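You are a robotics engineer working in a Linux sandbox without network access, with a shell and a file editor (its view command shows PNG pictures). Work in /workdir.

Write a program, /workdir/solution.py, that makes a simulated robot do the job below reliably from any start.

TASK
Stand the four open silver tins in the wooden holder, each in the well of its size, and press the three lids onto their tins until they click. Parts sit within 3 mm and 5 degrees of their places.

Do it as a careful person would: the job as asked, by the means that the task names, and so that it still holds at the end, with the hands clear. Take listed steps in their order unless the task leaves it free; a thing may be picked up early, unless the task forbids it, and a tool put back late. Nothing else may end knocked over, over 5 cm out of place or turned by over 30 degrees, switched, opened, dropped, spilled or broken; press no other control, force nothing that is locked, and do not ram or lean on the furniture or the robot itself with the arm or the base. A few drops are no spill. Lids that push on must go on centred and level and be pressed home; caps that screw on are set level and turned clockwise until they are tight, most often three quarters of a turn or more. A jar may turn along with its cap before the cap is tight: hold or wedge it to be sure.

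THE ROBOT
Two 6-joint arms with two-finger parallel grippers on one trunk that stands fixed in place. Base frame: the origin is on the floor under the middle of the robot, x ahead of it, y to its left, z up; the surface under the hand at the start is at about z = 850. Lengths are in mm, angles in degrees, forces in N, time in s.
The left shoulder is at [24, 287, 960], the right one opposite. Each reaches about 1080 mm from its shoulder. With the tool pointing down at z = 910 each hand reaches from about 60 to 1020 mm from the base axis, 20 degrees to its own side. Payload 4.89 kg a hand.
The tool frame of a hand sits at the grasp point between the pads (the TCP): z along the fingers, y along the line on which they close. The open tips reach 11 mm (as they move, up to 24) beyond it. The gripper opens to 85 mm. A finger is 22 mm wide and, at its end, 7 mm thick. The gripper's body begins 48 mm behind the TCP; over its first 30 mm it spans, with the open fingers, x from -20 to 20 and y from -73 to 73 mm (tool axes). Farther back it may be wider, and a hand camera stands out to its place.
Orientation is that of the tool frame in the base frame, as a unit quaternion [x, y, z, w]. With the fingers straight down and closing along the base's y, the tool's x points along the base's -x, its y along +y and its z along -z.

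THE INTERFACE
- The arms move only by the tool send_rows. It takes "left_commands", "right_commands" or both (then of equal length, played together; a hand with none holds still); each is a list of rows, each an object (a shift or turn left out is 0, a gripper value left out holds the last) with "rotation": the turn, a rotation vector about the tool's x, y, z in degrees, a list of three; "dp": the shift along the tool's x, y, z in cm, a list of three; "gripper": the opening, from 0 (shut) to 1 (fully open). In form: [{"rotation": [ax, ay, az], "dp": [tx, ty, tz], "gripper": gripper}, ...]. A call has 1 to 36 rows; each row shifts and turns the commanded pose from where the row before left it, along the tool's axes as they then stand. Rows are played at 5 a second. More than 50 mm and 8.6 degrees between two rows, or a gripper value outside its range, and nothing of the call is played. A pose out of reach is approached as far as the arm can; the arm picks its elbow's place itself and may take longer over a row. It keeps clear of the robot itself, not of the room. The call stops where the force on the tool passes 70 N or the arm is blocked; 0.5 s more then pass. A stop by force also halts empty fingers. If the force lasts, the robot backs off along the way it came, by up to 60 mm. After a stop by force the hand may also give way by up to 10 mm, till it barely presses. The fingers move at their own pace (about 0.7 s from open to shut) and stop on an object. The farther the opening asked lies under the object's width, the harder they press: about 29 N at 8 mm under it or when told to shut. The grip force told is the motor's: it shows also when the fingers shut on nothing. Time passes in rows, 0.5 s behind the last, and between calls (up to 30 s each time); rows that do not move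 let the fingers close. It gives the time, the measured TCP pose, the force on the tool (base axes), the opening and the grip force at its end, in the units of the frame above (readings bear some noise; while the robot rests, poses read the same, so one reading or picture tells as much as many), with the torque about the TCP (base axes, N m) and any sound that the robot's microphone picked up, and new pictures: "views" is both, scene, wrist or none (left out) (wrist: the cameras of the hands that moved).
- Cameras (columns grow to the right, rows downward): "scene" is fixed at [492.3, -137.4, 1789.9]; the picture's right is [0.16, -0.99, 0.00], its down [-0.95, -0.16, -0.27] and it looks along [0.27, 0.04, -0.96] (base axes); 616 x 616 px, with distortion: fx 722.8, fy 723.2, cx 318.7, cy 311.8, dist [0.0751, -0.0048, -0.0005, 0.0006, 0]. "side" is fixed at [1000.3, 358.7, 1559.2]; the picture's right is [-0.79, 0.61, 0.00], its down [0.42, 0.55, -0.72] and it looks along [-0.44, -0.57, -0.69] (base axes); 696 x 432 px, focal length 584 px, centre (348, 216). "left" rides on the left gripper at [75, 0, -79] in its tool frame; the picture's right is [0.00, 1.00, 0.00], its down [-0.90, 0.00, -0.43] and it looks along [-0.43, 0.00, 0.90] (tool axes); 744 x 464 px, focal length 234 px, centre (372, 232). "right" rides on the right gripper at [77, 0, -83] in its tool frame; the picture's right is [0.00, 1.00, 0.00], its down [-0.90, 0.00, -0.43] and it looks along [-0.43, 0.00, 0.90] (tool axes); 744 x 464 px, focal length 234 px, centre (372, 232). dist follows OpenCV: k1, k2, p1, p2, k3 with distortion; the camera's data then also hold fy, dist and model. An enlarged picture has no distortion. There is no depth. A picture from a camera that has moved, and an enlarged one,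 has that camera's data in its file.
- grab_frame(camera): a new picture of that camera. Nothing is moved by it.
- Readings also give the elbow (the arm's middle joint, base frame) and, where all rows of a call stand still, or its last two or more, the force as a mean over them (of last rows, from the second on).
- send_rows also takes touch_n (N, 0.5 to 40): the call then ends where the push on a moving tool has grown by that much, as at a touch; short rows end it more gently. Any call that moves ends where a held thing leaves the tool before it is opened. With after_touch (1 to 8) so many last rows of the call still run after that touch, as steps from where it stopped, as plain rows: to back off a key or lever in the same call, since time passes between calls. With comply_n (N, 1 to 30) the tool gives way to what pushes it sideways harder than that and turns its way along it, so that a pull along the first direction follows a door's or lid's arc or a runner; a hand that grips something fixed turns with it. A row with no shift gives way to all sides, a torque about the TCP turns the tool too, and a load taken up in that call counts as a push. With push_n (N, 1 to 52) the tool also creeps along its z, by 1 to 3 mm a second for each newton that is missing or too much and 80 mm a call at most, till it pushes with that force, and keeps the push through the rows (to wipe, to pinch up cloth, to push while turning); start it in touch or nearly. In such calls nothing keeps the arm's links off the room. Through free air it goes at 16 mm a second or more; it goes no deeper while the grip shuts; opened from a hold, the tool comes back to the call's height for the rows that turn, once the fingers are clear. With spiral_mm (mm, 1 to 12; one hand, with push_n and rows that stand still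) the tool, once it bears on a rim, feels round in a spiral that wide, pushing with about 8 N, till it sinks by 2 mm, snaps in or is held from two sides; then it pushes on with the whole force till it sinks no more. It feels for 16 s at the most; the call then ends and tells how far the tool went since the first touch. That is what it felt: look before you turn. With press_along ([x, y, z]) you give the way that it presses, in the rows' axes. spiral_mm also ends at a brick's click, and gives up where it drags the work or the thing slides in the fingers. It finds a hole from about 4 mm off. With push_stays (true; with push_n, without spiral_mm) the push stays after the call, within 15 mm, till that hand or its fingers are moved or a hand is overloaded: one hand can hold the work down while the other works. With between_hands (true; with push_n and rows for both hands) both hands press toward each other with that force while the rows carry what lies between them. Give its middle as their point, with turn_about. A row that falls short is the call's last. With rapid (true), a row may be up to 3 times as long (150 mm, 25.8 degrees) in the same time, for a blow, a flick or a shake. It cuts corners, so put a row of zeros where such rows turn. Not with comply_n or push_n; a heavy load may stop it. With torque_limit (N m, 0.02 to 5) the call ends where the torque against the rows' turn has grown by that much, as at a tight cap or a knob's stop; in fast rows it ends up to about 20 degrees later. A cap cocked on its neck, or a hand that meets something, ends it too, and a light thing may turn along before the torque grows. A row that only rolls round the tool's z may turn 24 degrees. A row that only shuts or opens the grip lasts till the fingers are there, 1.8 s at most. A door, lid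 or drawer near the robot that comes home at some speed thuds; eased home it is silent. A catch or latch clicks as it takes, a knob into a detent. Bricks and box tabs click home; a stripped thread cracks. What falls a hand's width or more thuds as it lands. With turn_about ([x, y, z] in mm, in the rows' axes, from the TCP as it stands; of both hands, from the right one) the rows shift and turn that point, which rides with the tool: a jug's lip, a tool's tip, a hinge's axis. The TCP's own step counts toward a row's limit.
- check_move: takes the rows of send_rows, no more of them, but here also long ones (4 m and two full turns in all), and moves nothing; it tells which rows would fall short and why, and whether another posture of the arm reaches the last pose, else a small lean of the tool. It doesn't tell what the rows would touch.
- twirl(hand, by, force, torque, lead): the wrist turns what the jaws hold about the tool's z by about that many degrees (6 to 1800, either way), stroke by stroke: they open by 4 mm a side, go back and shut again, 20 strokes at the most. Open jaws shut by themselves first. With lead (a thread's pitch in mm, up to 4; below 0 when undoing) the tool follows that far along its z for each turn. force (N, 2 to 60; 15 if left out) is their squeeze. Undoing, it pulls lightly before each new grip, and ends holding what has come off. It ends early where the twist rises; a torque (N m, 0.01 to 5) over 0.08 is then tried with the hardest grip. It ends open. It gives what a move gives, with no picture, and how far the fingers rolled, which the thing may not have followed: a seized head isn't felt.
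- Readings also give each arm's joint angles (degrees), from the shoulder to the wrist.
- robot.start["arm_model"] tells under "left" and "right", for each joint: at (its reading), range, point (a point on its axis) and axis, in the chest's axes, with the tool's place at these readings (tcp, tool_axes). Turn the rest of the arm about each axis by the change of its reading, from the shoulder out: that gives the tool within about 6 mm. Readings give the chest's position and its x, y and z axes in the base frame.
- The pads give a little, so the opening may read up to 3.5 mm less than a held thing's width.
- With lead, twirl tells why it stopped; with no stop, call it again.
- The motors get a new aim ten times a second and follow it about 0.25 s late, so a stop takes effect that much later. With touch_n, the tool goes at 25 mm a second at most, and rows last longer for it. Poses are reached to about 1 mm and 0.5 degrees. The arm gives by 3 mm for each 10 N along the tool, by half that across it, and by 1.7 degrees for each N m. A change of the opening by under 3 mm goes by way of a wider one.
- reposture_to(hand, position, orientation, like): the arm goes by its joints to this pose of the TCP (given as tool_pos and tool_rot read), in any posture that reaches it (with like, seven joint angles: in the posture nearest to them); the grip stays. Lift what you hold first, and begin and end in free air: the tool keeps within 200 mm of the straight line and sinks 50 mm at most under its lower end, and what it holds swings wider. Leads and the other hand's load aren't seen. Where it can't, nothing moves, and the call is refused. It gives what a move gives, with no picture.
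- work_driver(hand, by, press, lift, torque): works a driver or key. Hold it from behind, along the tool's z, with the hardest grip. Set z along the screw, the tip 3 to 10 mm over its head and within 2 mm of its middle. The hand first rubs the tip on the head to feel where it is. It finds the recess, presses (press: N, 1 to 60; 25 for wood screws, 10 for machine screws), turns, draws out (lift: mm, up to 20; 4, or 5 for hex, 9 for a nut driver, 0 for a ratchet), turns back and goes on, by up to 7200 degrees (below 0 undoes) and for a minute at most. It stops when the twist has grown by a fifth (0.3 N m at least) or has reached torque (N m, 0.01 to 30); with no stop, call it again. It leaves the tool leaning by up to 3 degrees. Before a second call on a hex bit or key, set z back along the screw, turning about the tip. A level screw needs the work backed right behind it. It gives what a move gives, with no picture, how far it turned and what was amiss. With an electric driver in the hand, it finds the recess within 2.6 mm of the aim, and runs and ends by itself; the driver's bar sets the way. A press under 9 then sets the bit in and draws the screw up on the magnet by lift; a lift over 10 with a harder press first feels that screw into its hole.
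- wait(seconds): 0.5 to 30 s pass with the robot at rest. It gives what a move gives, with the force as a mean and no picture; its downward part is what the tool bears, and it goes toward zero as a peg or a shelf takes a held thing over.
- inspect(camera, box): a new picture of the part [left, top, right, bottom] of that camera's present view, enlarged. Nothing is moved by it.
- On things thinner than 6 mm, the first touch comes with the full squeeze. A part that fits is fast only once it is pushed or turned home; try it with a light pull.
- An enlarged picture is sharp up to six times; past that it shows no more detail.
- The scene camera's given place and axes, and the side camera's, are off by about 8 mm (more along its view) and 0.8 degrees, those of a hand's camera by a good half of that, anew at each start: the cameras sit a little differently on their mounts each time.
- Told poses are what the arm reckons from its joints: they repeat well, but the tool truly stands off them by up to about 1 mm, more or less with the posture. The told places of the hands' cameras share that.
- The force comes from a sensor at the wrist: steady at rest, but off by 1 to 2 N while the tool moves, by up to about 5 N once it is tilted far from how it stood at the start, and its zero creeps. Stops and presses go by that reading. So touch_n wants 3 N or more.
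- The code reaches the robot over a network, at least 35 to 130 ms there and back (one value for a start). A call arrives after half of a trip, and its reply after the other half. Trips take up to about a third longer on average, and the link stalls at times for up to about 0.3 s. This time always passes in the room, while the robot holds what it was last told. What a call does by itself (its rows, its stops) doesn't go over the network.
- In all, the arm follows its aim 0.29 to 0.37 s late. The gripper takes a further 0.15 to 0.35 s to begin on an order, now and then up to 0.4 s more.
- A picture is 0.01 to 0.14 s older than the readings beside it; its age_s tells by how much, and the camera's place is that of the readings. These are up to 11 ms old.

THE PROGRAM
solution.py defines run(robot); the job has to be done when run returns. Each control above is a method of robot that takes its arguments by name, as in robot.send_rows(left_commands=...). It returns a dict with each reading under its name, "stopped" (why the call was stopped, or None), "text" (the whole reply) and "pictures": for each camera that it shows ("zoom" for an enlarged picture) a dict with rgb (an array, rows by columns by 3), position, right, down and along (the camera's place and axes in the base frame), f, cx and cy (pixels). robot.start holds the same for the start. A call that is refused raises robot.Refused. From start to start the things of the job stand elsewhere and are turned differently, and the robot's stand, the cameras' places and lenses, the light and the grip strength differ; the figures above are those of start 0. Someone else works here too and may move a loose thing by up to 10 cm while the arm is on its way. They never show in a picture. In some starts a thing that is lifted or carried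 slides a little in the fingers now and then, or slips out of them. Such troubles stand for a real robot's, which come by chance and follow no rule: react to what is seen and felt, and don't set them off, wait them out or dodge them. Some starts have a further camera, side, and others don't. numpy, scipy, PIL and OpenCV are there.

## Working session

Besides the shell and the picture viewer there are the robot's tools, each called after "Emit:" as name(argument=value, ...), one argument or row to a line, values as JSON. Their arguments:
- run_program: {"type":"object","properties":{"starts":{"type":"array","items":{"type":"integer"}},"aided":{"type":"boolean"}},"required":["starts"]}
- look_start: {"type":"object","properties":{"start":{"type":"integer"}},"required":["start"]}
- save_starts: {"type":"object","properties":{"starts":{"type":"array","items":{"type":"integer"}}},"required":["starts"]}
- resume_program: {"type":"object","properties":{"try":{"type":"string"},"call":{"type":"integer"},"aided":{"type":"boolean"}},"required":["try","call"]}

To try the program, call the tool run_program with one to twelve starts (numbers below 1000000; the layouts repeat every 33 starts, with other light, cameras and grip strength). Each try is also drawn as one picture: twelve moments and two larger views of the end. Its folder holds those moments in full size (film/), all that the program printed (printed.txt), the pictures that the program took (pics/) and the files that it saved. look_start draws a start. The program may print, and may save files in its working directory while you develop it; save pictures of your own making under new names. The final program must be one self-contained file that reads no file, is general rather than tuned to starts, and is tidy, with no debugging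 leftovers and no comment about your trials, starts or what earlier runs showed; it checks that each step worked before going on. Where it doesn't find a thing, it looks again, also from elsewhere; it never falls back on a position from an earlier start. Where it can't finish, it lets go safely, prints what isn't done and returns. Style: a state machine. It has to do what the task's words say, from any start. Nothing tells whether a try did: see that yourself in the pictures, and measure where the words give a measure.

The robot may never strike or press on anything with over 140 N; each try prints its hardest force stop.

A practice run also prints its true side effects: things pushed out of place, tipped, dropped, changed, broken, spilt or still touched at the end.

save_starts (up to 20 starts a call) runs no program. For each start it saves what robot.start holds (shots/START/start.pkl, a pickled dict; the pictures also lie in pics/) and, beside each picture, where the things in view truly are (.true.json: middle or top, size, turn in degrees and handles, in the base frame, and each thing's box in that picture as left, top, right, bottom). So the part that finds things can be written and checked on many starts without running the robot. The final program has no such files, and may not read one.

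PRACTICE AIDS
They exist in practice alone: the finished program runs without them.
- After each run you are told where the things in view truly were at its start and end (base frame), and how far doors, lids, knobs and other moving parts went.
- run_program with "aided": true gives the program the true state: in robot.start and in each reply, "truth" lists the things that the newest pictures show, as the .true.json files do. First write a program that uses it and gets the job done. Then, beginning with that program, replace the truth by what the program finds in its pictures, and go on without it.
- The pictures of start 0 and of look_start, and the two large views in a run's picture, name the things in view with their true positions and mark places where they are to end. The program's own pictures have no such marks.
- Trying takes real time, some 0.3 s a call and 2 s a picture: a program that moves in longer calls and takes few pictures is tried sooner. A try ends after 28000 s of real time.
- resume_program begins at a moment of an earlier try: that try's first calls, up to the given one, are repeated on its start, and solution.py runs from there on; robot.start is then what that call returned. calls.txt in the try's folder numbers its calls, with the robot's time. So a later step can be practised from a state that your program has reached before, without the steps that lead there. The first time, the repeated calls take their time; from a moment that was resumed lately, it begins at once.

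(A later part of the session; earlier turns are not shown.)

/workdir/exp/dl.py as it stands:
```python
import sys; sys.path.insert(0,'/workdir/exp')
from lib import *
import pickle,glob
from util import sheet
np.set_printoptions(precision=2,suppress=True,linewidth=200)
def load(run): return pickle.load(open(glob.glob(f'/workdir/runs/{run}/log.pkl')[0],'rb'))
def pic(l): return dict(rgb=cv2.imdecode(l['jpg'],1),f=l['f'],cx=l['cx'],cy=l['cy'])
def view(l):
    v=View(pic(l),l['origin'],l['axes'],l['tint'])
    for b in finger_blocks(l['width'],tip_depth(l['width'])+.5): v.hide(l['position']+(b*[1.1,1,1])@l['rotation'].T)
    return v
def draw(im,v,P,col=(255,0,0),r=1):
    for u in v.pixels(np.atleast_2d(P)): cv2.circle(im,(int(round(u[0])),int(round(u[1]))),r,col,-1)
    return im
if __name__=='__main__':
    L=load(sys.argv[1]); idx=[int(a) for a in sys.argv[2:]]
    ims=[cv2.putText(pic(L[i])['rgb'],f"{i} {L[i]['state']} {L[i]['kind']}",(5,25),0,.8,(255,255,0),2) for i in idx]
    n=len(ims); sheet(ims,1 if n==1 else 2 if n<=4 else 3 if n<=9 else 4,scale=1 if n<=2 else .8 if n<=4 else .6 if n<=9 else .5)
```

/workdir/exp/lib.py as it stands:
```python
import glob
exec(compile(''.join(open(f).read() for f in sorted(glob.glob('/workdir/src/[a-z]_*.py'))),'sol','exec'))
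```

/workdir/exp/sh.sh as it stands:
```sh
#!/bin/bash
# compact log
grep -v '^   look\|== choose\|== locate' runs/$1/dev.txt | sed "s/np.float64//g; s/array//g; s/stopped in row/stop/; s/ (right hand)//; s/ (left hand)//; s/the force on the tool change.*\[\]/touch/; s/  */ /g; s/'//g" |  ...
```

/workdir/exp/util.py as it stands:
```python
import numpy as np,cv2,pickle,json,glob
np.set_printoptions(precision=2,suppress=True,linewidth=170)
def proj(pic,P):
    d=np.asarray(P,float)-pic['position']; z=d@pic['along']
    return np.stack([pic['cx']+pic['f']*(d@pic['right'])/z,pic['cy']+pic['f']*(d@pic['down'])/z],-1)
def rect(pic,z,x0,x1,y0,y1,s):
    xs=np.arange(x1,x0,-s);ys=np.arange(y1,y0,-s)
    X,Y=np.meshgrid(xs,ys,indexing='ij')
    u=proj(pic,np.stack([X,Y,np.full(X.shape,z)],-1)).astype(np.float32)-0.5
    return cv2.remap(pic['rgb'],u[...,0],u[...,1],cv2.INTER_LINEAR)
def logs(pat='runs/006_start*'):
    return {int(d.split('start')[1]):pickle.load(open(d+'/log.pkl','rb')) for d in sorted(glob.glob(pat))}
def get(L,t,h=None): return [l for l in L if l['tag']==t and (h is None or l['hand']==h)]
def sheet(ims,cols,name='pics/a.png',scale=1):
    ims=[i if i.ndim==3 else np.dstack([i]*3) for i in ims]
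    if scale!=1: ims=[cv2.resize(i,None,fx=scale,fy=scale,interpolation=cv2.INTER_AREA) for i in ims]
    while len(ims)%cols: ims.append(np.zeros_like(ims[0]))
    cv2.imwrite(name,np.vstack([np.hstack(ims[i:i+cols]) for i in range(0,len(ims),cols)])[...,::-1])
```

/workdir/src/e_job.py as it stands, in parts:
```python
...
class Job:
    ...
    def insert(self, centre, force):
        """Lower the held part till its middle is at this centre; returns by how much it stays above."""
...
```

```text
truly, at the start (base frame, mm): tiny silver tin middle [754.0, -89.0, 873.0], turned -116.0 degrees; small silver tin middle [928.0, -131.0, 873.0], turned 11.0 degrees; silver disc tin middle [833.0, -123.0, 871.0], turned -93.0 degrees; large silver tin middle [902.0, -229.0, 874.0], turned -35.0 degrees; tiny silver lid middle [717.0, 5.0, 855.0], turned -90.0 degrees; small silver lid middle [761.0, 66.0, 855.0], turned -80.0 degrees; large silver lid middle [738.0, 139.0, 855.0], turned -98.0 degrees; glass bowl middle [783.0, -326.0, 890.0], turned -93.0 degrees; small binder clip jaw middle [782.0, -331.0, 874.0], turned to -0.0 degrees (shut 0.0, open 38.0); small binder clip lever middle [786.0, -336.0, 879.0], turned to -0.0 degrees (shut 0.0, open 160.0); small binder clip middle [781.0, -330.0, 872.0], turned -113.0 degrees; small binder clip lever middle [786.0, -336.0, 876.0], turned to -0.0 degrees (shut 0.0, open 160.0); pick-up magnet middle [740.0, 220.0, 872.0], turned -90.0 degrees; small binder clip jaw middle [802.0, -341.0, 879.0], turned to -0.0 degrees (shut 0.0, open 38.0); small binder clip middle [802.0, -341.0, 877.0], turned 73.0 degrees; kitchen scale tare button middle [764.0, 295.0, 869.0], slid to -0.0 (shut 0.0, open 2.0)
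truly, at the end (base frame, mm): tiny silver tin middle [840.0, 131.0, 874.0], turned -96.0 degrees; small silver tin middle [840.0, 58.0, 874.0], turned 21.0 degrees; silver disc tin middle [911.0, 130.0, 873.0], turned -123.0 degrees; large silver tin middle [911.0, 58.0, 876.0], turned 3.0 degrees; tiny silver lid middle [840.0, 131.0, 881.0], turned -130.0 degrees; small silver lid middle [840.0, 58.0, 881.0], turned -40.0 degrees; large silver lid middle [911.0, 58.0, 884.0], turned -48.0 degrees; glass bowl middle [783.0, -326.0, 890.0], turned -93.0 degrees; cell tester middle [769.0, 525.0, 862.0], turned -90.0 degrees; kitchen scale tare button middle [764.0, 295.0, 869.0], slid to -0.0 (shut 0.0, open 2.0); cell tester test button middle [790.0, 494.0, 876.0], slid to -0.0 (shut 0.0, open 5.0); small binder clip lever middle [786.0, -336.0, 879.0], turned to -0.0 degrees (shut 0.0, open 160.0); small binder clip jaw middle [782.0, -331.0, 874.0], turned to -0.0 degrees (shut 0.0, open 38.0); small binder clip middle [781.0, -330.0, 872.0], turned -113.0 degrees; small binder clip lever middle [786.0, -336.0, 876.0], turned to -0.0 degrees (shut 0.0, open 160.0); pick-up magnet middle [740.0, 220.0, 872.0], turned -90.0 degrees
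truly, parts that move: small binder clip jaw turns from 0 (shut) to 38 (open) degrees: -0 at the start, -0 to -0 on the way, -0 at the end; small binder clip lever turns from 0 (shut) to 160 (open) degrees: -0 at the start, -0 to -0 on the way, -0 at the end; small binder clip lever turns from 0 (shut) to 160 (open) degrees: -0 at the start, -0 to -0 on the way, -0 at the end; small binder clip jaw turns from 0 (shut) to 38 (open) degrees: -0 at the start, -0 to -0 on the way, -0 at the end; kitchen scale tare button slides from 0 (shut) to 2 (open) mm: -0 at the start, -0 to -0 on the way, -0 at the end; small binder clip jaw turns from 0 (shut) to 38 (open) degrees: -0 at the start, -0 to -0 on the way, -0 at the end; cell tester test button slides from 0 (shut) to 5 (open) mm: -0 at the start, -0 to -0 on the way, -0 at the end; small binder clip lever turns from 0 (shut) to 160 (open) degrees: -0 at the start, -0 to -0 on the way, -0 at the end
All four tins stand in their wells, and the lids are on. t 352.8

start 5: the program ran to its end; ended at 334 s after 211 calls; force stops 0; side effects: none; picture: runs/010_start5/film.png
truly, at the start (base frame, mm): tiny silver tin middle [756.0, -286.0, 873.0], turned 44.0 degrees; small silver tin middle [930.0, -167.0, 873.0], turned 149.0 degrees; silver disc tin middle [843.0, -192.0, 871.0], turned -147.0 degrees; large silver tin middle [911.0, -324.0, 874.0], turned 75.0 degrees; tiny silver lid middle [740.0, -55.0, 855.0], turned -90.0 degrees; small silver lid middle [753.0, 20.0, 855.0], turned -75.0 degrees; large silver lid middle [733.0, 104.0, 855.0], turned -86.0 degrees; pick-up magnet middle [740.0, 170.0, 872.0], turned -90.0 degrees; glass bowl middle [799.0, -384.0, 890.0], turned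 -90.0 degrees; kitchen scale tare button middle [764.0, 245.0, 869.0], slid to -0.0 (shut 0.0, open 2.0); small binder clip jaw middle [798.0, -389.0, 874.0], turned to -0.0 degrees (shut 0.0, open 38.0); small binder clip middle [798.0, -388.0, 872.0], turned -109.0 degrees; small binder clip jaw middle [819.0, -397.0, 879.0], turned to -0.0 degrees (shut 0.0, open 38.0); cell tester test button middle [790.0, 444.0, 876.0], slid to -0.0 (shut 0.0, open 5.0); kitchen scale middle [850.0, 300.0, 859.0], turned -90.0 degrees; cell tester spring contact middle [736.0, 505.0, 869.0], slid to -0.0 (shut 0.0, open 1.0)
truly, at the end (base frame, mm): tiny silver tin middle [841.0, 81.0, 874.0], turned 94.0 degrees; small silver tin middle [839.0, 8.0, 874.0], turned 159.0 degrees; silver disc tin middle [913.0, 81.0, 873.0], turned -68.0 degrees; large silver tin middle [912.0, 9.0, 876.0], turned 95.0 degrees; tiny silver lid middle [841.0, 81.0, 881.0], turned -80.0 degrees; small silver lid middle [839.0, 8.0, 881.0], turned -65.0 degrees; large silver lid middle [912.0, 9.0, 884.0], turned -45.0 degrees; cell tester spring contact middle [736.0, 505.0, 869.0], slid to -0.0 (shut 0.0, open 1.0); cell tester middle [769.0, 475.0, 862.0], turned -90.0 degrees; cell tester test button middle [790.0, 444.0, 876.0], slid to -0.0 (shut 0.0, open 5.0); aa battery middle [737.0, 600.0, 857.0], turned -82.0 degrees; glass bowl middle [799.0, -384.0, 890.0], turned -90.0 degrees; small binder clip jaw middle [798.0, -389.0, 874.0], turned to -0.0 degrees (shut 0.0, open 38.0); small binder clip middle [798.0, -388.0, 872.0], turned -109.0 degrees
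truly, parts that move: kitchen scale tare button slides from 0 (shut) to 2 (open) mm: -0 at the start, -0 to -0 on the way, -0 at the end; small binder clip jaw turns from 0 (shut) to 38 (open) degrees: -0 at the start, -0 to -0 on the way, -0 at the end; small binder clip jaw turns from 0 (shut) to 38 (open) degrees: -0 at the start, -0 to -0 on the way, -0 at the end; cell tester test button slides from 0 (shut) to 5 (open) mm: -0 at the start, -0 to -0 on the way, -0 at the end; cell tester spring contact slides from 0 (shut) to 1 (open) mm: -0 at the start, -0 to -0 on the way, -0 at the end; small binder clip jaw turns from 0 (shut) to 38 (open) degrees: -0 at the start, -0 to -0 on the way, -0 at the end; bend of the ribbon cable turns from -80 (shut) to 80 (open) degrees: 0 at the start, 0 to 0 on the way, 0 at the end; small binder clip lever turns from 0 (shut) to 160 (open) degrees: -0 at the start, -0 to -0 on the way, -0 at the end
All four tins stand in their wells, and the lids are on. t 334.1

start 6: the program ran to its end; ended at 409 s after 251 calls; force stops 0; side effects: none; picture: runs/010_start6/film.png
truly, at the start (base frame, mm): tiny silver tin middle [759.0, -167.0, 873.0], turned 136.0 degrees; small silver tin middle [920.0, -165.0, 873.0], turned -90.0 degrees; silver disc tin middle [837.0, -178.0, 871.0], turned -90.0 degrees; large silver tin middle [885.0, -265.0, 874.0], turned -90.0 degrees; tiny silver lid middle [740.0, -55.0, 855.0], turned -90.0 degrees; small silver lid middle [730.0, 3.0, 855.0], turned -72.0 degrees; large silver lid middle [757.0, 89.0, 855.0], turned -97.0 degrees; glass bowl middle [799.0, -384.0, 890.0], turned -90.0 degrees; small binder clip jaw middle [798.0, -389.0, 874.0], turned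 to -0.0 degrees (shut 0.0, open 38.0); small binder clip middle [798.0, -389.0, 872.0], turned -109.0 degrees; small binder clip jaw middle [819.0, -398.0, 879.0], turned to -0.0 degrees (shut 0.0, open 38.0); pick-up magnet middle [740.0, 170.0, 872.0], turned -90.0 degrees; kitchen scale tare button middle [764.0, 245.0, 869.0], slid to -0.0 (shut 0.0, open 2.0); plywood base board middle [919.0, -245.0, 856.0], turned -85.0 degrees; cell tester test button middle [790.0, 444.0, 876.0], slid to -0.0 (shut 0.0, open 5.0); kitchen scale middle [850.0, 300.0, 859.0], turned -90.0 degrees
truly, at the end (base frame, mm): tiny silver tin middle [840.0, 80.0, 874.0], turned 156.0 degrees; small silver tin middle [839.0, 8.0, 874.0], turned -80.0 degrees; silver disc tin middle [912.0, 80.0, 873.0], turned -95.0 degrees; large silver tin middle [912.0, 7.0, 876.0], turned -23.0 degrees; tiny silver lid middle [840.0, 80.0, 881.0], turned -60.0 degrees; small silver lid middle [839.0, 8.0, 881.0], turned -82.0 degrees; large silver lid middle [912.0, 7.0, 884.0], turned -127.0 degrees; cell tester middle [769.0, 475.0, 862.0], turned -90.0 degrees; cell tester test button middle [790.0, 444.0, 876.0], slid to -0.0 (shut 0.0, open 5.0); aa battery middle [737.0, 600.0, 857.0], turned -82.0 degrees; glass bowl middle [799.0, -384.0, 890.0], turned -90.0 degrees; small binder clip jaw middle [798.0, -389.0, 874.0], turned to -0.0 degrees (shut 0.0, open 38.0)
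truly, parts that move: small binder clip jaw turns from 0 (shut) to 38 (open) degrees: -0 at the start, -0 to -0 on the way, -0 at the end; small binder clip jaw turns from 0 (shut) to 38 (open) degrees: -0 at the start, -0 to -0 on the way, -0 at the end; kitchen scale tare button slides from 0 (shut) to 2 (open) mm: -0 at the start, -0 to -0 on the way, -0 at the end; cell tester test button slides from 0 (shut) to 5 (open) mm: -0 at the start, -0 to -0 on the way, -0 at the end; small binder clip jaw turns from 0 (shut) to 38 (open) degrees: -0 at the start, -0 to -0 on the way, -0 at the end; bend of the ribbon cable turns from -80 (shut) to 80 (open) degrees: 0 at the start, 0 to 0 on the way, 0 at the end; small binder clip lever turns from 0 (shut) to 160 (open) degrees: -0 at the start, -0 to -0 on the way, -0 at the end; small binder clip lever turns from 0 (shut) to 160 (open) degrees: -0 at the start, -0 to -0 on the way, -0 at the end
pick (large tin): the fingers hold something 0 mm wide
seat (large tin): the holder isn't where it was
set_down (large tin): it slipped out of the fingers
All four tins stand in their wells, and the lids are on. t 408.6

start 7: the program ran to its end; ended at 355 s after 201 calls; force stops 0; side effects: none; picture: runs/010_start7/film.png
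truly, at the start (base frame, mm): tiny silver tin middle [659.0, -216.0, 873.0], turned 16.0 degrees; small silver tin middle [820.0, -165.0, 873.0], turned -90.0 degrees; silver disc tin middle [722.0, -144.0, 871.0], turned -127.0 degrees; large silver tin middle [785.0, -265.0, 874.0], turned -90.0 degrees; tiny silver lid middle [640.0, -55.0, 855.0], turned -90.0 degrees; small silver lid middle [625.0, 19.0, 855.0], turned 18.0 degrees; large silver lid middle [644.0, 98.0, 855.0], turned -94.0 degrees; glass bowl middle [699.0, -384.0, 890.0], turned -90.0 degrees; small binder clip jaw middle [698.0, -389.0, 874.0], turned to -0.0 degrees (shut 0.0, open 38.0); small binder clip middle [698.0, -389.0, 872.0], turned -109.0 degrees; small binder clip jaw middle [719.0, -398.0, 879.0], turned to -0.0 degrees (shut 0.0, open 38.0); small binder clip middle [719.0, -398.0, 877.0], turned 77.0 degrees; pick-up magnet middle [640.0, 170.0, 872.0], turned -90.0 degrees; kitchen scale tare button middle [664.0, 245.0, 869.0], slid to -0.0 (shut 0.0, open 2.0); plywood base board middle [819.0, -245.0, 856.0], turned -85.0 degrees; kitchen scale middle [750.0, 300.0, 859.0], turned -90.0 degrees
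truly, at the end (base frame, mm): tiny silver tin middle [739.0, 81.0, 874.0], turned 36.0 degrees; small silver tin middle [740.0, 8.0, 874.0], turned -80.0 degrees; silver disc tin middle [811.0, 79.0, 873.0], turned -137.0 degrees; large silver tin middle [812.0, 9.0, 876.0], turned -70.0 degrees; tiny silver lid middle [739.0, 81.0, 881.0], turned -69.0 degrees; small silver lid middle [740.0, 8.0, 881.0], turned 18.0 degrees; large silver lid middle [812.0, 9.0, 884.0], turned -124.0 degrees; cell tester middle [669.0, 475.0, 862.0], turned -90.0 degrees; cell tester test button middle [690.0, 444.0, 876.0], slid to -0.0 (shut 0.0, open 5.0); glass bowl middle [699.0, -384.0, 890.0], turned -90.0 degrees; small binder clip lever middle [702.0, -394.0, 879.0], turned to -0.0 degrees (shut 0.0, open 160.0); small binder clip jaw middle [698.0, -389.0, 874.0], turned to -0.0 degrees (shut 0.0, open 38.0); small binder clip middle [698.0, -389.0, 872.0], turned -109.0 degrees; aa battery middle [637.0, 600.0, 857.0], turned -82.0 degrees; small binder clip jaw middle [719.0, -398.0, 879.0], turned to -0.0 degrees (shut 0.0, open 38.0); small binder clip middle [719.0, -398.0, 877.0], turned 77.0 degrees
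truly, parts that move: small binder clip jaw turns from 0 (shut) to 38 (open) degrees: -0 at the start, -0 to -0 on the way, -0 at the end; small binder clip jaw turns from 0 (shut) to 38 (open) degrees: -0 at the start, -0 to -0 on the way, -0 at the end; kitchen scale tare button slides from 0 (shut) to 2 (open) mm: -0 at the start, -0 to -0 on the way, -0 at the end; cell tester test button slides from 0 (shut) to 5 (open) mm: -0 at the start, -0 to -0 on the way, -0 at the end; bend of the ribbon cable turns from -80 (shut) to 80 (open) degrees: 0 at the start, 0 to 0 on the way, 0 at the end; small binder clip lever turns from 0 (shut) to 160 (open) degrees: -0 at the start, -0 to -0 on the way, -0 at the end; small binder clip jaw turns from 0 (shut) to 38 (open) degrees: -0 at the start, -0 to -0 on the way, -0 at the end; small binder clip lever turns from 0 (shut) to 160 (open) degrees: -0 at the start, -0 to -0 on the way, -0 at the end
All four tins stand in their wells, and the lids are on. t 355.4

start 8: the program ran to its end; ended at 1708 s after 942 calls; force stops 0; side effects: none; picture: runs/010_start8/film.png
truly, at the start (base frame, mm): tiny silver tin middle [667.0, -135.0, 873.0], turned -52.0 degrees; small silver tin middle [838.0, -117.0, 873.0], turned -93.0 degrees; silver disc tin middle [763.0, -119.0, 871.0], turned -126.0 degrees; large silver tin middle [812.0, -210.0, 874.0], turned -50.0 degrees; tiny silver lid middle [690.0, 3.0, 855.0], turned 155.0 degrees; small silver lid middle [693.0, 73.0, 855.0], turned -89.0 degrees; large silver lid middle [671.0, 147.0, 855.0], turned 161.0 degrees; pick-up magnet middle [690.0, 220.0, 872.0], turned -90.0 degrees; kitchen scale tare button middle [714.0, 295.0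, 869.0], slid to -0.0 (shut 0.0, open 2.0); glass bowl middle [706.0, -329.0, 890.0], turned -93.0 degrees; small binder clip lever middle [709.0, -339.0, 879.0], turned to -0.0 degrees (shut 0.0, open 160.0); small binder clip jaw middle [705.0, -334.0, 874.0], turned to -0.0 degrees (shut 0.0, open 38.0); small binder clip lever middle [709.0, -339.0, 876.0], turned to -0.0 degrees (shut 0.0, open 160.0); small binder clip middle [705.0, -334.0, 872.0], turned -112.0 degrees; small binder clip jaw middle [725.0, -344.0, 879.0], turned to -0.0 degrees (shut 0.0, open 38.0); small binder clip middle [725.0, -344.0, 877.0], turned 74.0 degrees
truly, at the end (base frame, mm): tiny silver tin middle [667.0, -135.0, 873.0], turned -52.0 degrees; small silver tin middle [838.0, -117.0, 873.0], turned -93.0 degrees; silver disc tin middle [545.0, 95.0, 859.0], turned 82.0 degrees; large silver tin middle [812.0, -210.0, 874.0], turned -50.0 degrees; tiny silver lid middle [690.0, 3.0, 855.0], turned 155.0 degrees; small silver lid middle [693.0, 73.0, 855.0], turned -89.0 degrees; large silver lid middle [671.0, 147.0, 855.0], turned 161.0 degrees; glass bowl middle [706.0, -329.0, 890.0], turned -93.0 degrees; cell tester spring contact middle [686.0, 555.0, 869.0], slid to -0.0 (shut 0.0, open 1.0); small binder clip lever middle [709.0, -339.0, 879.0], turned to -0.0 degrees (shut 0.0, open 160.0); small binder clip jaw middle [705.0, -334.0, 874.0], turned to -0.0 degrees (shut 0.0, open 38.0); small binder clip lever middle [709.0, -339.0, 876.0], turned to -0.0 degrees (shut 0.0, open 160.0); small binder clip middle [705.0, -334.0, 872.0], turned -112.0 degrees; small binder clip jaw middle [725.0, -344.0, 879.0], turned to -0.0 degrees (shut 0.0, open 38.0); small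 binder clip middle [725.0, -344.0, 877.0], turned 74.0 degrees; cell tester test button middle [740.0, 494.0, 876.0], slid to -0.0 (shut 0.0, open 5.0)
truly, parts that move: kitchen scale tare button slides from 0 (shut) to 2 (open) mm: -0 at the start, -0 to -0 on the way, -0 at the end; small binder clip lever turns from 0 (shut) to 160 (open) degrees: -0 at the start, -0 to -0 on the way, -0 at the end; small binder clip jaw turns from 0 (shut) to 38 (open) degrees: -0 at the start, -0 to -0 on the way, -0 at the end; small binder clip lever turns from 0 (shut) to 160 (open) degrees: -0 at the start, -0 to -0 on the way, -0 at the end; small binder clip jaw turns from 0 (shut) to 38 (open) degrees: -0 at the start, -0 to -0 on the way, -0 at the end; cell tester spring contact slides from 0 (shut) to 1 (open) mm: -0 at the start, -0 to -0 on the way, -0 at the end; cell tester test button slides from 0 (shut) to 5 (open) mm: -0 at the start, -0 to -0 on the way, -0 at the end; small binder clip lever turns from 0 (shut) to 160 (open) degrees: -0 at the start, -0 to -0 on the way, -0 at the end
in isn't where it was expected
seat (medium tin): the holder isn't where it was
search (small tin): it can't be found
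search (tiny tin): it can't be found
seat (medium tin): the holder isn't where it was
seat (medium tin): the holder isn't where it was
seat (medium tin): the holder isn't where it was
search (large tin): it can't be found
seat (medium tin): the holder isn't where it was
seat (medium tin): the holder isn't where it was
seat (medium tin): the holder isn't where it was
search (small tin): it can't be found
search (tiny tin): it can't be found
seat (medium tin): the holder isn't where it was
Not in place: large tin, medium tin, small tin, tiny tin, large lid, small lid, tiny lid. t 1707.5

start 10: the program ran to its end; ended at 328 s after 197 calls; force stops 0; side effects: none; picture: runs/010_start10/film.png
truly, at the start (base frame, mm): tiny silver tin middle [781.0, -280.0, 873.0], turned -176.0 degrees; small silver tin middle [906.0, -134.0, 873.0], turned -137.0 degrees; silver disc tin middle [818.0, -158.0, 871.0], turned -113.0 degrees; large silver tin middle [917.0, -250.0, 874.0], turned -91.0 degrees; tiny silver lid middle [740.0, -55.0, 855.0], turned -90.0 degrees; small silver lid middle [730.0, 5.0, 855.0], turned -82.0 degrees; large silver lid middle [737.0, 106.0, 855.0], turned -77.0 degrees; glass bowl middle [799.0, -384.0, 890.0], turned -90.0 degrees; small binder clip lever middle [802.0, -394.0, 879.0], turned to -0.0 degrees (shut 0.0, open 160.0); small binder clip jaw middle [798.0, -389.0, 874.0], turned to -0.0 degrees (shut 0.0, open 38.0); small binder clip lever middle [802.0, -394.0, 876.0], turned to -0.0 degrees (shut 0.0, open 160.0); small binder clip middle [798.0, -389.0, 872.0], turned -109.0 degrees; small binder clip jaw middle [819.0, -398.0, 879.0], turned to -0.0 degrees (shut 0.0, open 38.0); small binder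 clip middle [819.0, -398.0, 877.0], turned 77.0 degrees; pick-up magnet middle [740.0, 170.0, 872.0], turned -90.0 degrees; kitchen scale tare button middle [764.0, 245.0, 869.0], slid to -0.0 (shut 0.0, open 2.0)
truly, at the end (base frame, mm): tiny silver tin middle [840.0, 80.0, 874.0], turned -106.0 degrees; small silver tin middle [840.0, 9.0, 874.0], turned -127.0 degrees; silver disc tin middle [911.0, 80.0, 873.0], turned -143.0 degrees; large silver tin middle [910.0, 9.0, 876.0], turned -71.0 degrees; tiny silver lid middle [840.0, 80.0, 881.0], turned -80.0 degrees; small silver lid middle [840.0, 9.0, 881.0], turned -72.0 degrees; large silver lid middle [910.0, 9.0, 884.0], turned -37.0 degrees; cell tester middle [769.0, 475.0, 862.0], turned -90.0 degrees; aa battery middle [737.0, 600.0, 857.0], turned -82.0 degrees; glass bowl middle [799.0, -384.0, 890.0], turned -90.0 degrees; small binder clip jaw middle [798.0, -389.0, 874.0], turned to -0.0 degrees (shut 0.0, open 38.0); small binder clip middle [798.0, -389.0, 872.0], turned -109.0 degrees; small binder clip lever middle [802.0, -394.0, 879.0], turned to -0.0 degrees (shut 0.0, open 160.0); small binder clip lever middle [802.0, -394.0, 876.0], turned to -0.0 degrees (shut 0.0, open 160.0)
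truly, parts that move: small binder clip lever turns from 0 (shut) to 160 (open) degrees: -0 at the start, -0 to -0 on the way, -0 at the end; small binder clip jaw turns from 0 (shut) to 38 (open) degrees: -0 at the start, -0 to -0 on the way, -0 at the end; small binder clip lever turns from 0 (shut) to 160 (open) degrees: -0 at the start, -0 to -0 on the way, -0 at the end; small binder clip jaw turns from 0 (shut) to 38 (open) degrees: -0 at the start, -0 to -0 on the way, -0 at the end; kitchen scale tare button slides from 0 (shut) to 2 (open) mm: -0 at the start, -0 to -0 on the way, -0 at the end; small binder clip jaw turns from 0 (shut) to 38 (open) degrees: -0 at the start, -0 to -0 on the way, -0 at the end; small binder clip lever turns from 0 (shut) to 160 (open) degrees: -0 at the start, -0 to -0 on the way, -0 at the end; small binder clip lever turns from 0 (shut) to 160 (open) degrees: -0 at the start, -0 to -0 on the way, -0 at the end
All four tins stand in their wells, and the lids are on. t 327.8

start 11: the program ran to its end; ended at 427 s after 239 calls; force stops 0; side effects: none; picture: runs/010_start11/film.png
truly, at the start (base frame, mm): tiny silver tin middle [674.0, -278.0, 863.0], turned 93.0 degrees; small silver tin middle [876.0, -182.0, 873.0], turned 12.0 degrees; silver disc tin middle [777.0, -164.0, 871.0], turned 43.0 degrees; large silver tin middle [835.0, -265.0, 874.0], turned -90.0 degrees; tiny silver lid middle [677.0, -50.0, 855.0], turned -93.0 degrees; small silver lid middle [674.0, 9.0, 855.0], turned -122.0 degrees; large silver lid middle [686.0, 98.0, 855.0], turned -98.0 degrees; pick-up magnet middle [690.0, 170.0, 872.0], turned -90.0 degrees; kitchen scale tare button middle [714.0,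 245.0, 869.0], slid to -0.0 (shut 0.0, open 2.0); wooden disc holder middle [825.0, 45.0, 861.0], turned -90.0 degrees; glass bowl middle [749.0, -384.0, 890.0], turned -90.0 degrees; small binder clip jaw middle [748.0, -389.0, 874.0], turned to -0.0 degrees (shut 0.0, open 38.0); small binder clip lever middle [752.0, -394.0, 879.0], turned to -0.0 degrees (shut 0.0, open 160.0); small binder clip middle [748.0, -388.0, 872.0], turned -109.0 degrees; small binder clip lever middle [752.0, -393.0, 876.0], turned to -0.0 degrees (shut 0.0, open 160.0); kitchen scale middle [800.0, 300.0, 859.0], turned -90.0 degrees
truly, at the end (base frame, mm): tiny silver tin middle [790.0, 82.0, 874.0], turned 122.0 degrees; small silver tin middle [790.0, 10.0, 874.0], turned 23.0 degrees; silver disc tin middle [861.0, 81.0, 873.0], turned 22.0 degrees; large silver tin middle [860.0, 10.0, 876.0], turned -134.0 degrees; tiny silver lid middle [790.0, 82.0, 881.0], turned -103.0 degrees; small silver lid middle [790.0, 10.0, 881.0], turned -121.0 degrees; large silver lid middle [860.0, 10.0, 884.0], turned -48.0 degrees; cell tester spring contact middle [686.0, 505.0, 869.0], slid to -0.0 (shut 0.0, open 1.0); cell tester middle [719.0, 475.0, 862.0], turned -90.0 degrees; cell tester test button middle [740.0, 444.0, 876.0], slid to -0.0 (shut 0.0, open 5.0); glass bowl middle [749.0, -384.0, 890.0], turned -90.0 degrees; aa battery middle [687.0, 600.0, 857.0], turned -82.0 degrees; small binder clip jaw middle [748.0, -389.0, 874.0], turned to -0.0 degrees (shut 0.0, open 38.0); small binder clip lever middle [752.0, -394.0, 879.0], turned to -0.0 degrees (shut 0.0, open 160.0); small binder clip middle [748.0, -388.0, 872.0], turned -109.0 degrees; small binder clip lever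 middle [752.0, -393.0, 876.0], turned to -0.0 degrees (shut 0.0, open 160.0)
truly, parts that move: kitchen scale tare button slides from 0 (shut) to 2 (open) mm: -0 at the start, -0 to -0 on the way, -0 at the end; small binder clip jaw turns from 0 (shut) to 38 (open) degrees: -0 at the start, -0 to -0 on the way, -0 at the end; small binder clip lever turns from 0 (shut) to 160 (open) degrees: -0 at the start, -0 to -0 on the way, -0 at the end; small binder clip lever turns from 0 (shut) to 160 (open) degrees: -0 at the start, -0 to -0 on the way, -0 at the end; small binder clip jaw turns from 0 (shut) to 38 (open) degrees: -0 at the start, -0 to -0 on the way, -0 at the end; small binder clip jaw turns from 0 (shut) to 38 (open) degrees: -0 at the start, -0 to -0 on the way, -0 at the end; cell tester spring contact slides from 0 (shut) to 1 (open) mm: -0 at the start, -0 to -0 on the way, -0 at the end; cell tester test button slides from 0 (shut) to 5 (open) mm: -0 at the start, -0 to -0 on the way, -0 at the end
pick (large tin): the large tin isn't where it was expected
All four tins stand in their wells, and the lids are on. t 426.6

start 14: the program ran to its end; ended at 372 s after 214 calls; force stops 0; side effects: none; picture: runs/010_start14/film.png
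truly, at the start (base frame, mm): tiny silver tin middle [703.0, -49.0, 873.0], turned 109.0 degrees; small silver tin middle [849.0, -37.0, 873.0], turned -3.0 degrees; silver disc tin middle [787.0, -73.0, 871.0], turned -95.0 degrees; large silver tin middle [844.0, -227.0, 874.0], turned 119.0 degrees; tiny silver lid middle [666.0, 57.0, 855.0], turned -99.0 degrees; small silver lid middle [751.0, 269.0, 855.0], turned -35.0 degrees; large silver lid middle [688.0, 191.0, 855.0], turned -89.0 degrees; glass bowl middle [732.0, -275.0, 890.0], turned -95.0 degrees; pick-up magnet middle [690.0, 270.0, 872.0], turned -90.0 degrees; small binder clip jaw middle [731.0, -279.0, 874.0], turned to -0.0 degrees (shut 0.0, open 38.0); small binder clip lever middle [735.0, -285.0, 879.0], turned to -0.0 degrees (shut 0.0, open 160.0); small binder clip middle [730.0, -279.0, 872.0], turned -114.0 degrees; small binder clip lever middle [735.0, -285.0, 876.0], turned to -0.0 degrees (shut 0.0, open 160.0); kitchen scale tare button middle [714.0, 345.0, 869.0], slid to -0.0 (shut 0.0, open 2.0); small binder clip jaw middle [751.0, -290.0, 879.0], turned to -0.0 degrees (shut 0.0, open 38.0); small binder clip middle [751.0, -290.0, 877.0], turned 72.0 degrees
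truly, at the end (base frame, mm): tiny silver tin middle [790.0, 181.0, 874.0], turned 130.0 degrees; small silver tin middle [790.0, 108.0, 874.0], turned 7.0 degrees; silver disc tin middle [861.0, 181.0, 873.0], turned -114.0 degrees; large silver tin middle [862.0, 109.0, 876.0], turned 170.0 degrees; tiny silver lid middle [790.0, 181.0, 881.0], turned -50.0 degrees; small silver lid middle [790.0, 108.0, 881.0], turned -16.0 degrees; large silver lid middle [862.0, 109.0, 884.0], turned -119.0 degrees; kitchen scale tare button middle [714.0, 345.0, 869.0], slid to -0.0 (shut 0.0, open 2.0); pick-up magnet middle [690.0, 270.0, 872.0], turned -90.0 degrees; cell tester test button middle [740.0, 544.0, 876.0], slid to -0.0 (shut 0.0, open 5.0); glass bowl middle [732.0, -275.0, 890.0], turned -95.0 degrees; small binder clip lever middle [735.0, -285.0, 879.0], turned to -0.0 degrees (shut 0.0, open 160.0); cell tester middle [719.0, 575.0, 862.0], turned -90.0 degrees; small binder clip lever middle [735.0, -285.0, 876.0], turned to -0.0 degrees (shut 0.0, open 160.0); small binder clip jaw middle [731.0, -279.0, 874.0], turned to -0.0 degrees (shut 0.0, open 38.0); small binder clip middle [730.0, -279.0, 872.0], turned -114.0 degrees
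truly, parts that move: small binder clip jaw turns from 0 (shut) to 38 (open) degrees: -0 at the start, -0 to -0 on the way, -0 at the end; small binder clip lever turns from 0 (shut) to 160 (open) degrees: -0 at the start, -0 to -0 on the way, -0 at the end; small binder clip lever turns from 0 (shut) to 160 (open) degrees: -0 at the start, -0 to -0 on the way, -0 at the end; kitchen scale tare button slides from 0 (shut) to 2 (open) mm: -0 at the start, -0 to -0 on the way, -0 at the end; small binder clip jaw turns from 0 (shut) to 38 (open) degrees: -0 at the start, -0 to -0 on the way, -0 at the end; small binder clip jaw turns from 0 (shut) to 38 (open) degrees: -0 at the start, -0 to -0 on the way, -0 at the end; cell tester test button slides from 0 (shut) to 5 (open) mm: -0 at the start, -0 to -0 on the way, -0 at the end; bend of the ribbon cable turns from -80 (shut) to 80 (open) degrees: 0 at the start, 0 to 0 on the way, 0 at the end
All four tins stand in their wells, and the lids are on. t 372.2

start 15: the program ran to its end; ended at 458 s after 282 calls; force stops 0; side effects: none; picture: runs/010_start15/film.png
truly, at the start (base frame, mm): tiny silver tin middle [752.0, -277.0, 873.0], turned 86.0 degrees; small silver tin middle [920.0, -215.0, 873.0], turned -90.0 degrees; silver disc tin middle [837.0, -228.0, 871.0], turned -90.0 degrees; large silver tin middle [920.0, -363.0, 874.0], turned -5.0 degrees; tiny silver lid middle [730.0, -100.0, 855.0], turned -87.0 degrees; small silver lid middle [819.0, 113.0, 855.0], turned 127.0 degrees; large silver lid middle [756.0, 30.0, 855.0], turned -89.0 degrees; pick-up magnet middle [740.0, 120.0, 872.0], turned -90.0 degrees; kitchen scale tare button middle [764.0, 195.0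, 869.0], slid to -0.0 (shut 0.0, open 2.0); cell tester test button middle [790.0, 394.0, 876.0], slid to -0.0 (shut 0.0, open 5.0); kitchen scale middle [850.0, 250.0, 859.0], turned -90.0 degrees; cell tester spring contact middle [736.0, 455.0, 869.0], slid to -0.0 (shut 0.0, open 1.0); cell tester middle [769.0, 425.0, 862.0], turned -90.0 degrees; glass bowl middle [799.0, -434.0, 890.0], turned -90.0 degrees; small binder clip jaw middle [798.0, -439.0, 874.0], turned to -0.0 degrees (shut 0.0, open 38.0)
truly, at the end (base frame, mm): tiny silver tin middle [840.0, 30.0, 874.0], turned 106.0 degrees; small silver tin middle [840.0, -42.0, 874.0], turned -80.0 degrees; silver disc tin middle [910.0, 30.0, 873.0], turned -81.0 degrees; large silver tin middle [912.0, -40.0, 876.0], turned -46.0 degrees; tiny silver lid middle [840.0, 30.0, 881.0], turned -77.0 degrees; small silver lid middle [840.0, -42.0, 881.0], turned 167.0 degrees; large silver lid middle [912.0, -40.0, 884.0], turned -59.0 degrees; aa battery middle [737.0, 550.0, 857.0], turned -82.0 degrees; cell tester middle [769.0, 425.0, 862.0], turned -90.0 degrees; glass bowl middle [799.0, -434.0, 890.0], turned -90.0 degrees; cell tester test button middle [790.0, 394.0, 876.0], slid to -0.0 (shut 0.0, open 5.0); small binder clip jaw middle [798.0, -439.0, 874.0], turned to -0.0 degrees (shut 0.0, open 38.0); small binder clip lever middle [802.0, -444.0, 879.0], turned to -0.0 degrees (shut 0.0, open 160.0); aa battery middle [772.0, 555.0, 857.0], turned -95.0 degrees
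truly, parts that move: kitchen scale tare button slides from 0 (shut) to 2 (open) mm: -0 at the start, -0 to -0 on the way, -0 at the end; cell tester test button slides from 0 (shut) to 5 (open) mm: -0 at the start, -0 to -0 on the way, -0 at the end; cell tester spring contact slides from 0 (shut) to 1 (open) mm: -0 at the start, -0 to -0 on the way, -0 at the end; small binder clip jaw turns from 0 (shut) to 38 (open) degrees: -0 at the start, -0 to -0 on the way, -0 at the end; small binder clip lever turns from 0 (shut) to 160 (open) degrees: -0 at the start, -0 to -0 on the way, -0 at the end; small binder clip jaw turns from 0 (shut) to 38 (open) degrees: -0 at the start, -0 to -0 on the way, -0 at the end; small binder clip jaw turns from 0 (shut) to 38 (open) degrees: -0 at the start, -0 to -0 on the way, -0 at the end; blue binder clip lever turns from 0 (shut) to 160 (open) degrees: -0 at the start, -0 to -0 on the way, -0 at the end
seat (large tin): the holder isn't where it was
seat (large tin): the holder isn't where it was
All four tins stand in their wells, and the lids are on. t 457.6
```

```bash
cd /workdir
exp/sh.sh 010_start8 200 | head -24; grep -n -B3 "holder isn't" runs/010_start6/dev.txt runs/010_start15/dev.txt | grep look; python3 exp/dl.py 010_start8 0 1 2 3 4 5 8 9 10
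```

```text
== calibrate None t=0.0 n=0
 cal right [ 1.3 -1.2 -4.2] [0.5, -0.14, -0.38] -0.42
 cal left [ 0.7 -2.1 0.8] [0.01, -0.04, -0.27] -0.42
== survey None t=9.0 n=6
 scene [] n 11 bowls [[704.0, -328.0], [950.0, -66.0]]
 holder (([824.1, 94.7, 872. ]), (-0.38))
 scene [(medium tin, [760, -119, 872], 0, 0.4), (small tin, [835, -117, 872], 0, 0.6), (large lid, [670, 145, 855], 0, 0.1), (small lid, [691, 72, 855], 0, 0.0), (tiny lid, [688, 2, 855], 0, 0.4)] n 2
 scene [(medium tin, [760, -119, 872], 0, 0.4), (small tin, [835, -117, 872], 0, 0.6), (tiny tin, [664, -135, 872], 0, 1.1), (large lid, [669, 145, 855], 0, 0.9), (small lid, [689, 72, 855], 0, 0.9), 
 scene [(medium tin, [761, -119, 872], 0, 0.2), (tiny tin, [664, -135, 872], 0, 1.1), (large lid, [669, 145, 855], 0, 0.9), (small lid, [689, 72, 855], 0, 0.9), (tiny lid, [686, 2, 855], 0, 2.8)] n 19
 scene [(medium tin, [761, -119, 872], 0, 0.2), (tiny tin, [664, -135, 872], 0, 1.1), (large lid, [669, 145, 855], 0, 0.9), (small lid, [689, 72, 855], 0, 0.9), (tiny lid, [686, 2, 855], 0, 2.8)] n 26
 scene [(medium tin, [761, -119, 872], 0, 0.2), (tiny tin, [664, -135, 872], 0, 1.1), (large lid, [669, 145, 855], 0, 0.9), (small lid, [689, 72, 855], 0, 0.9), (tiny lid, [686, 2, 855], 0, 2.8)] n 25
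== search large tin t=56.2 n=32
 scene [(large tin, [810, -210, 874], 0, 2.6), (medium tin, [761, -119, 872], 0, 0.2), (tiny tin, [665, -136, 872], 0, 0.6), (large lid, [669, 145, 855], 0, 0.9), (tiny lid, [687, 2, 855], 0, 2.3)] n 
 scene [(medium tin, [761, -119, 872], 0, 0.3), (tiny tin, [665, -136, 872], 0, 0.6), (large lid, [669, 145, 855], 0, 0.9), (tiny lid, [687, 2, 855], 0, 2.3)] n 26 bowls [[706.0, -330.0], [950.0, -66.
== search large tin t=66.7 n=40
 holder None
 scene [(tiny tin, [665, -136, 872], 0, 0.6), (large lid, [669, 145, 855], 0, 0.9)] n 26 bowls [[704.0, -330.0], [950.0, -66.0], [810.0, -436.0]]
 scene [(tiny tin, [665, -136, 872], 0, 0.6), (large lid, [669, 145, 855], 0, 0.9)] n 27 bowls [[704.0, -330.0], [950.0, -66.0], [810.0, -436.0]]
 scene [(tiny tin, [665, -136, 872], 0, 0.6), (large lid, [669, 145, 855], 0, 0.9)] n 30 bowls [[950.0, -64.0], [704.0, -330.0], [810.0, -436.0]]
== search large tin t=83.3 n=52
 holder (([824.2, 94.9, 872. ]), (-90.27))
 scene [(medium tin, [761, -119, 872], 0, 2.5), (small tin, [835, -117, 872], 0, 1.4), (tiny tin, [665, -136, 872], 0, 0.6), (large lid, [669, 145, 855], 0, 0.9), (small lid, [691, 72, 855], 0, 2.4), 
== search large tin t=98.5 n=57
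 scene [(medium tin, [761, -119, 872], 0, 2.5), (small tin, [835, -117, 872], 0, 1.4), (tiny tin, [665, -136, 872], 0, 0.6), (large lid, [669, 145, 855], 0, 4.1), (small lid, [689, 72, 855], 0, 2.9), 
runs/010_start6/dev.txt-47-   look 18 right [910.6  10.1 942.4]
runs/010_start15/dev.txt-31-   look 13 right [915.9 -40.1 940.2]
runs/010_start15/dev.txt-65-   look 25 right [914.7 -41.  942. ]
```

View /workdir/pics/a.png

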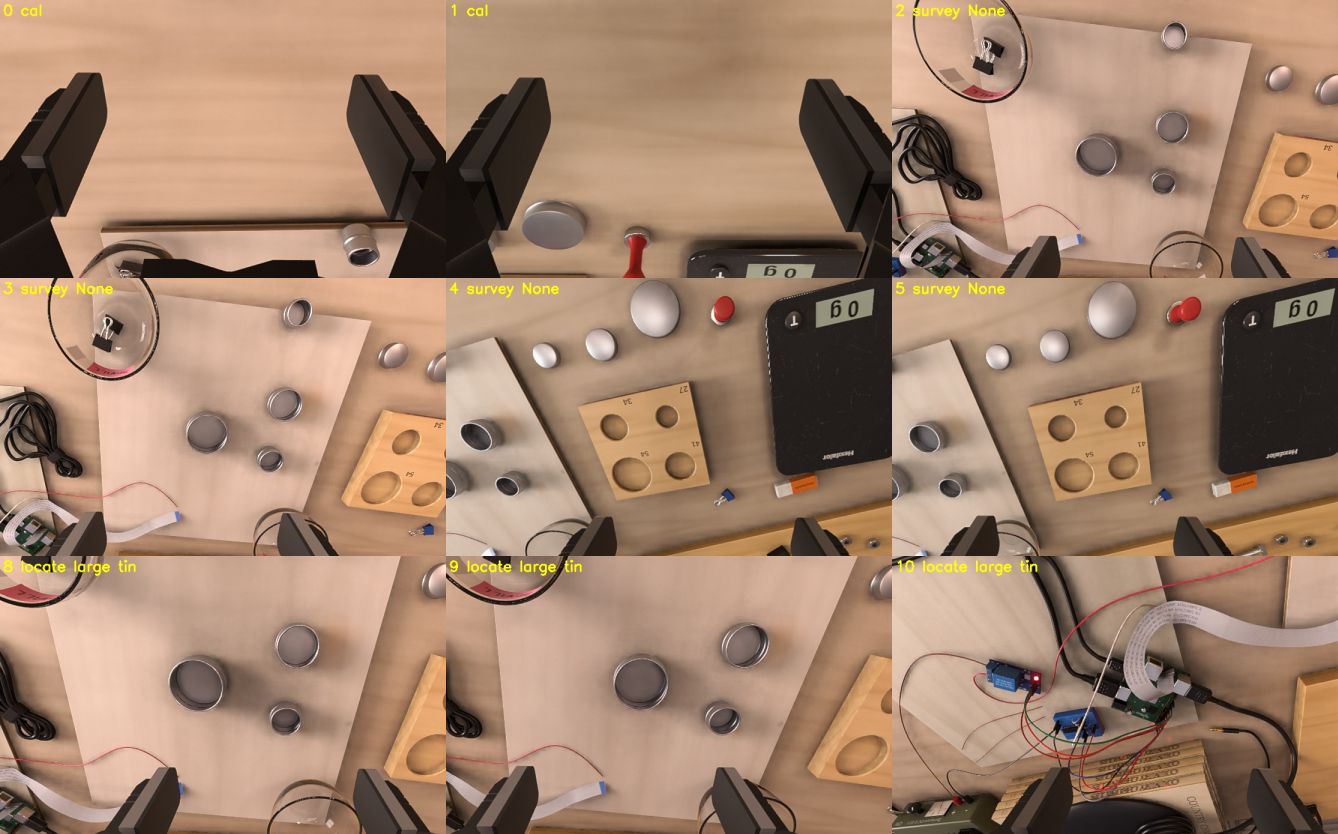

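```bash
cd /workdir && cat > exp/tint.py <<'E'
import sys; sys.path.insert(0,'exp')
from dl import *
ims=[]
for a in sys.argv[1:]:
    r,i=a.split(':'); L=load(r); v=view(L[int(i)])
    ims.append(pic(L[int(i)])['rgb'])
    t=(np.nan_to_num(v.tint)*255/1.0+128).clip(0,255).astype(np.uint8); ims.append(cv2.applyColorMap(t,cv2.COLORMAP_TURBO)[...,::-1].copy())
sheet(ims,4 if len(ims)>6 else 2,scale=.5 if len(ims)>6 else .7)
E
python3 exp/tint.py 010_start8:2 010_start8:8 010_start8:4 010_start6:18 010_start15:13 010_start15:25 010_start8:$(grep -B3 "holder isn't" runs/010_start8/dev.txt | grep look | head -1 | awk '{print $2}') 010_start1:2
```

```text
(no output)
```

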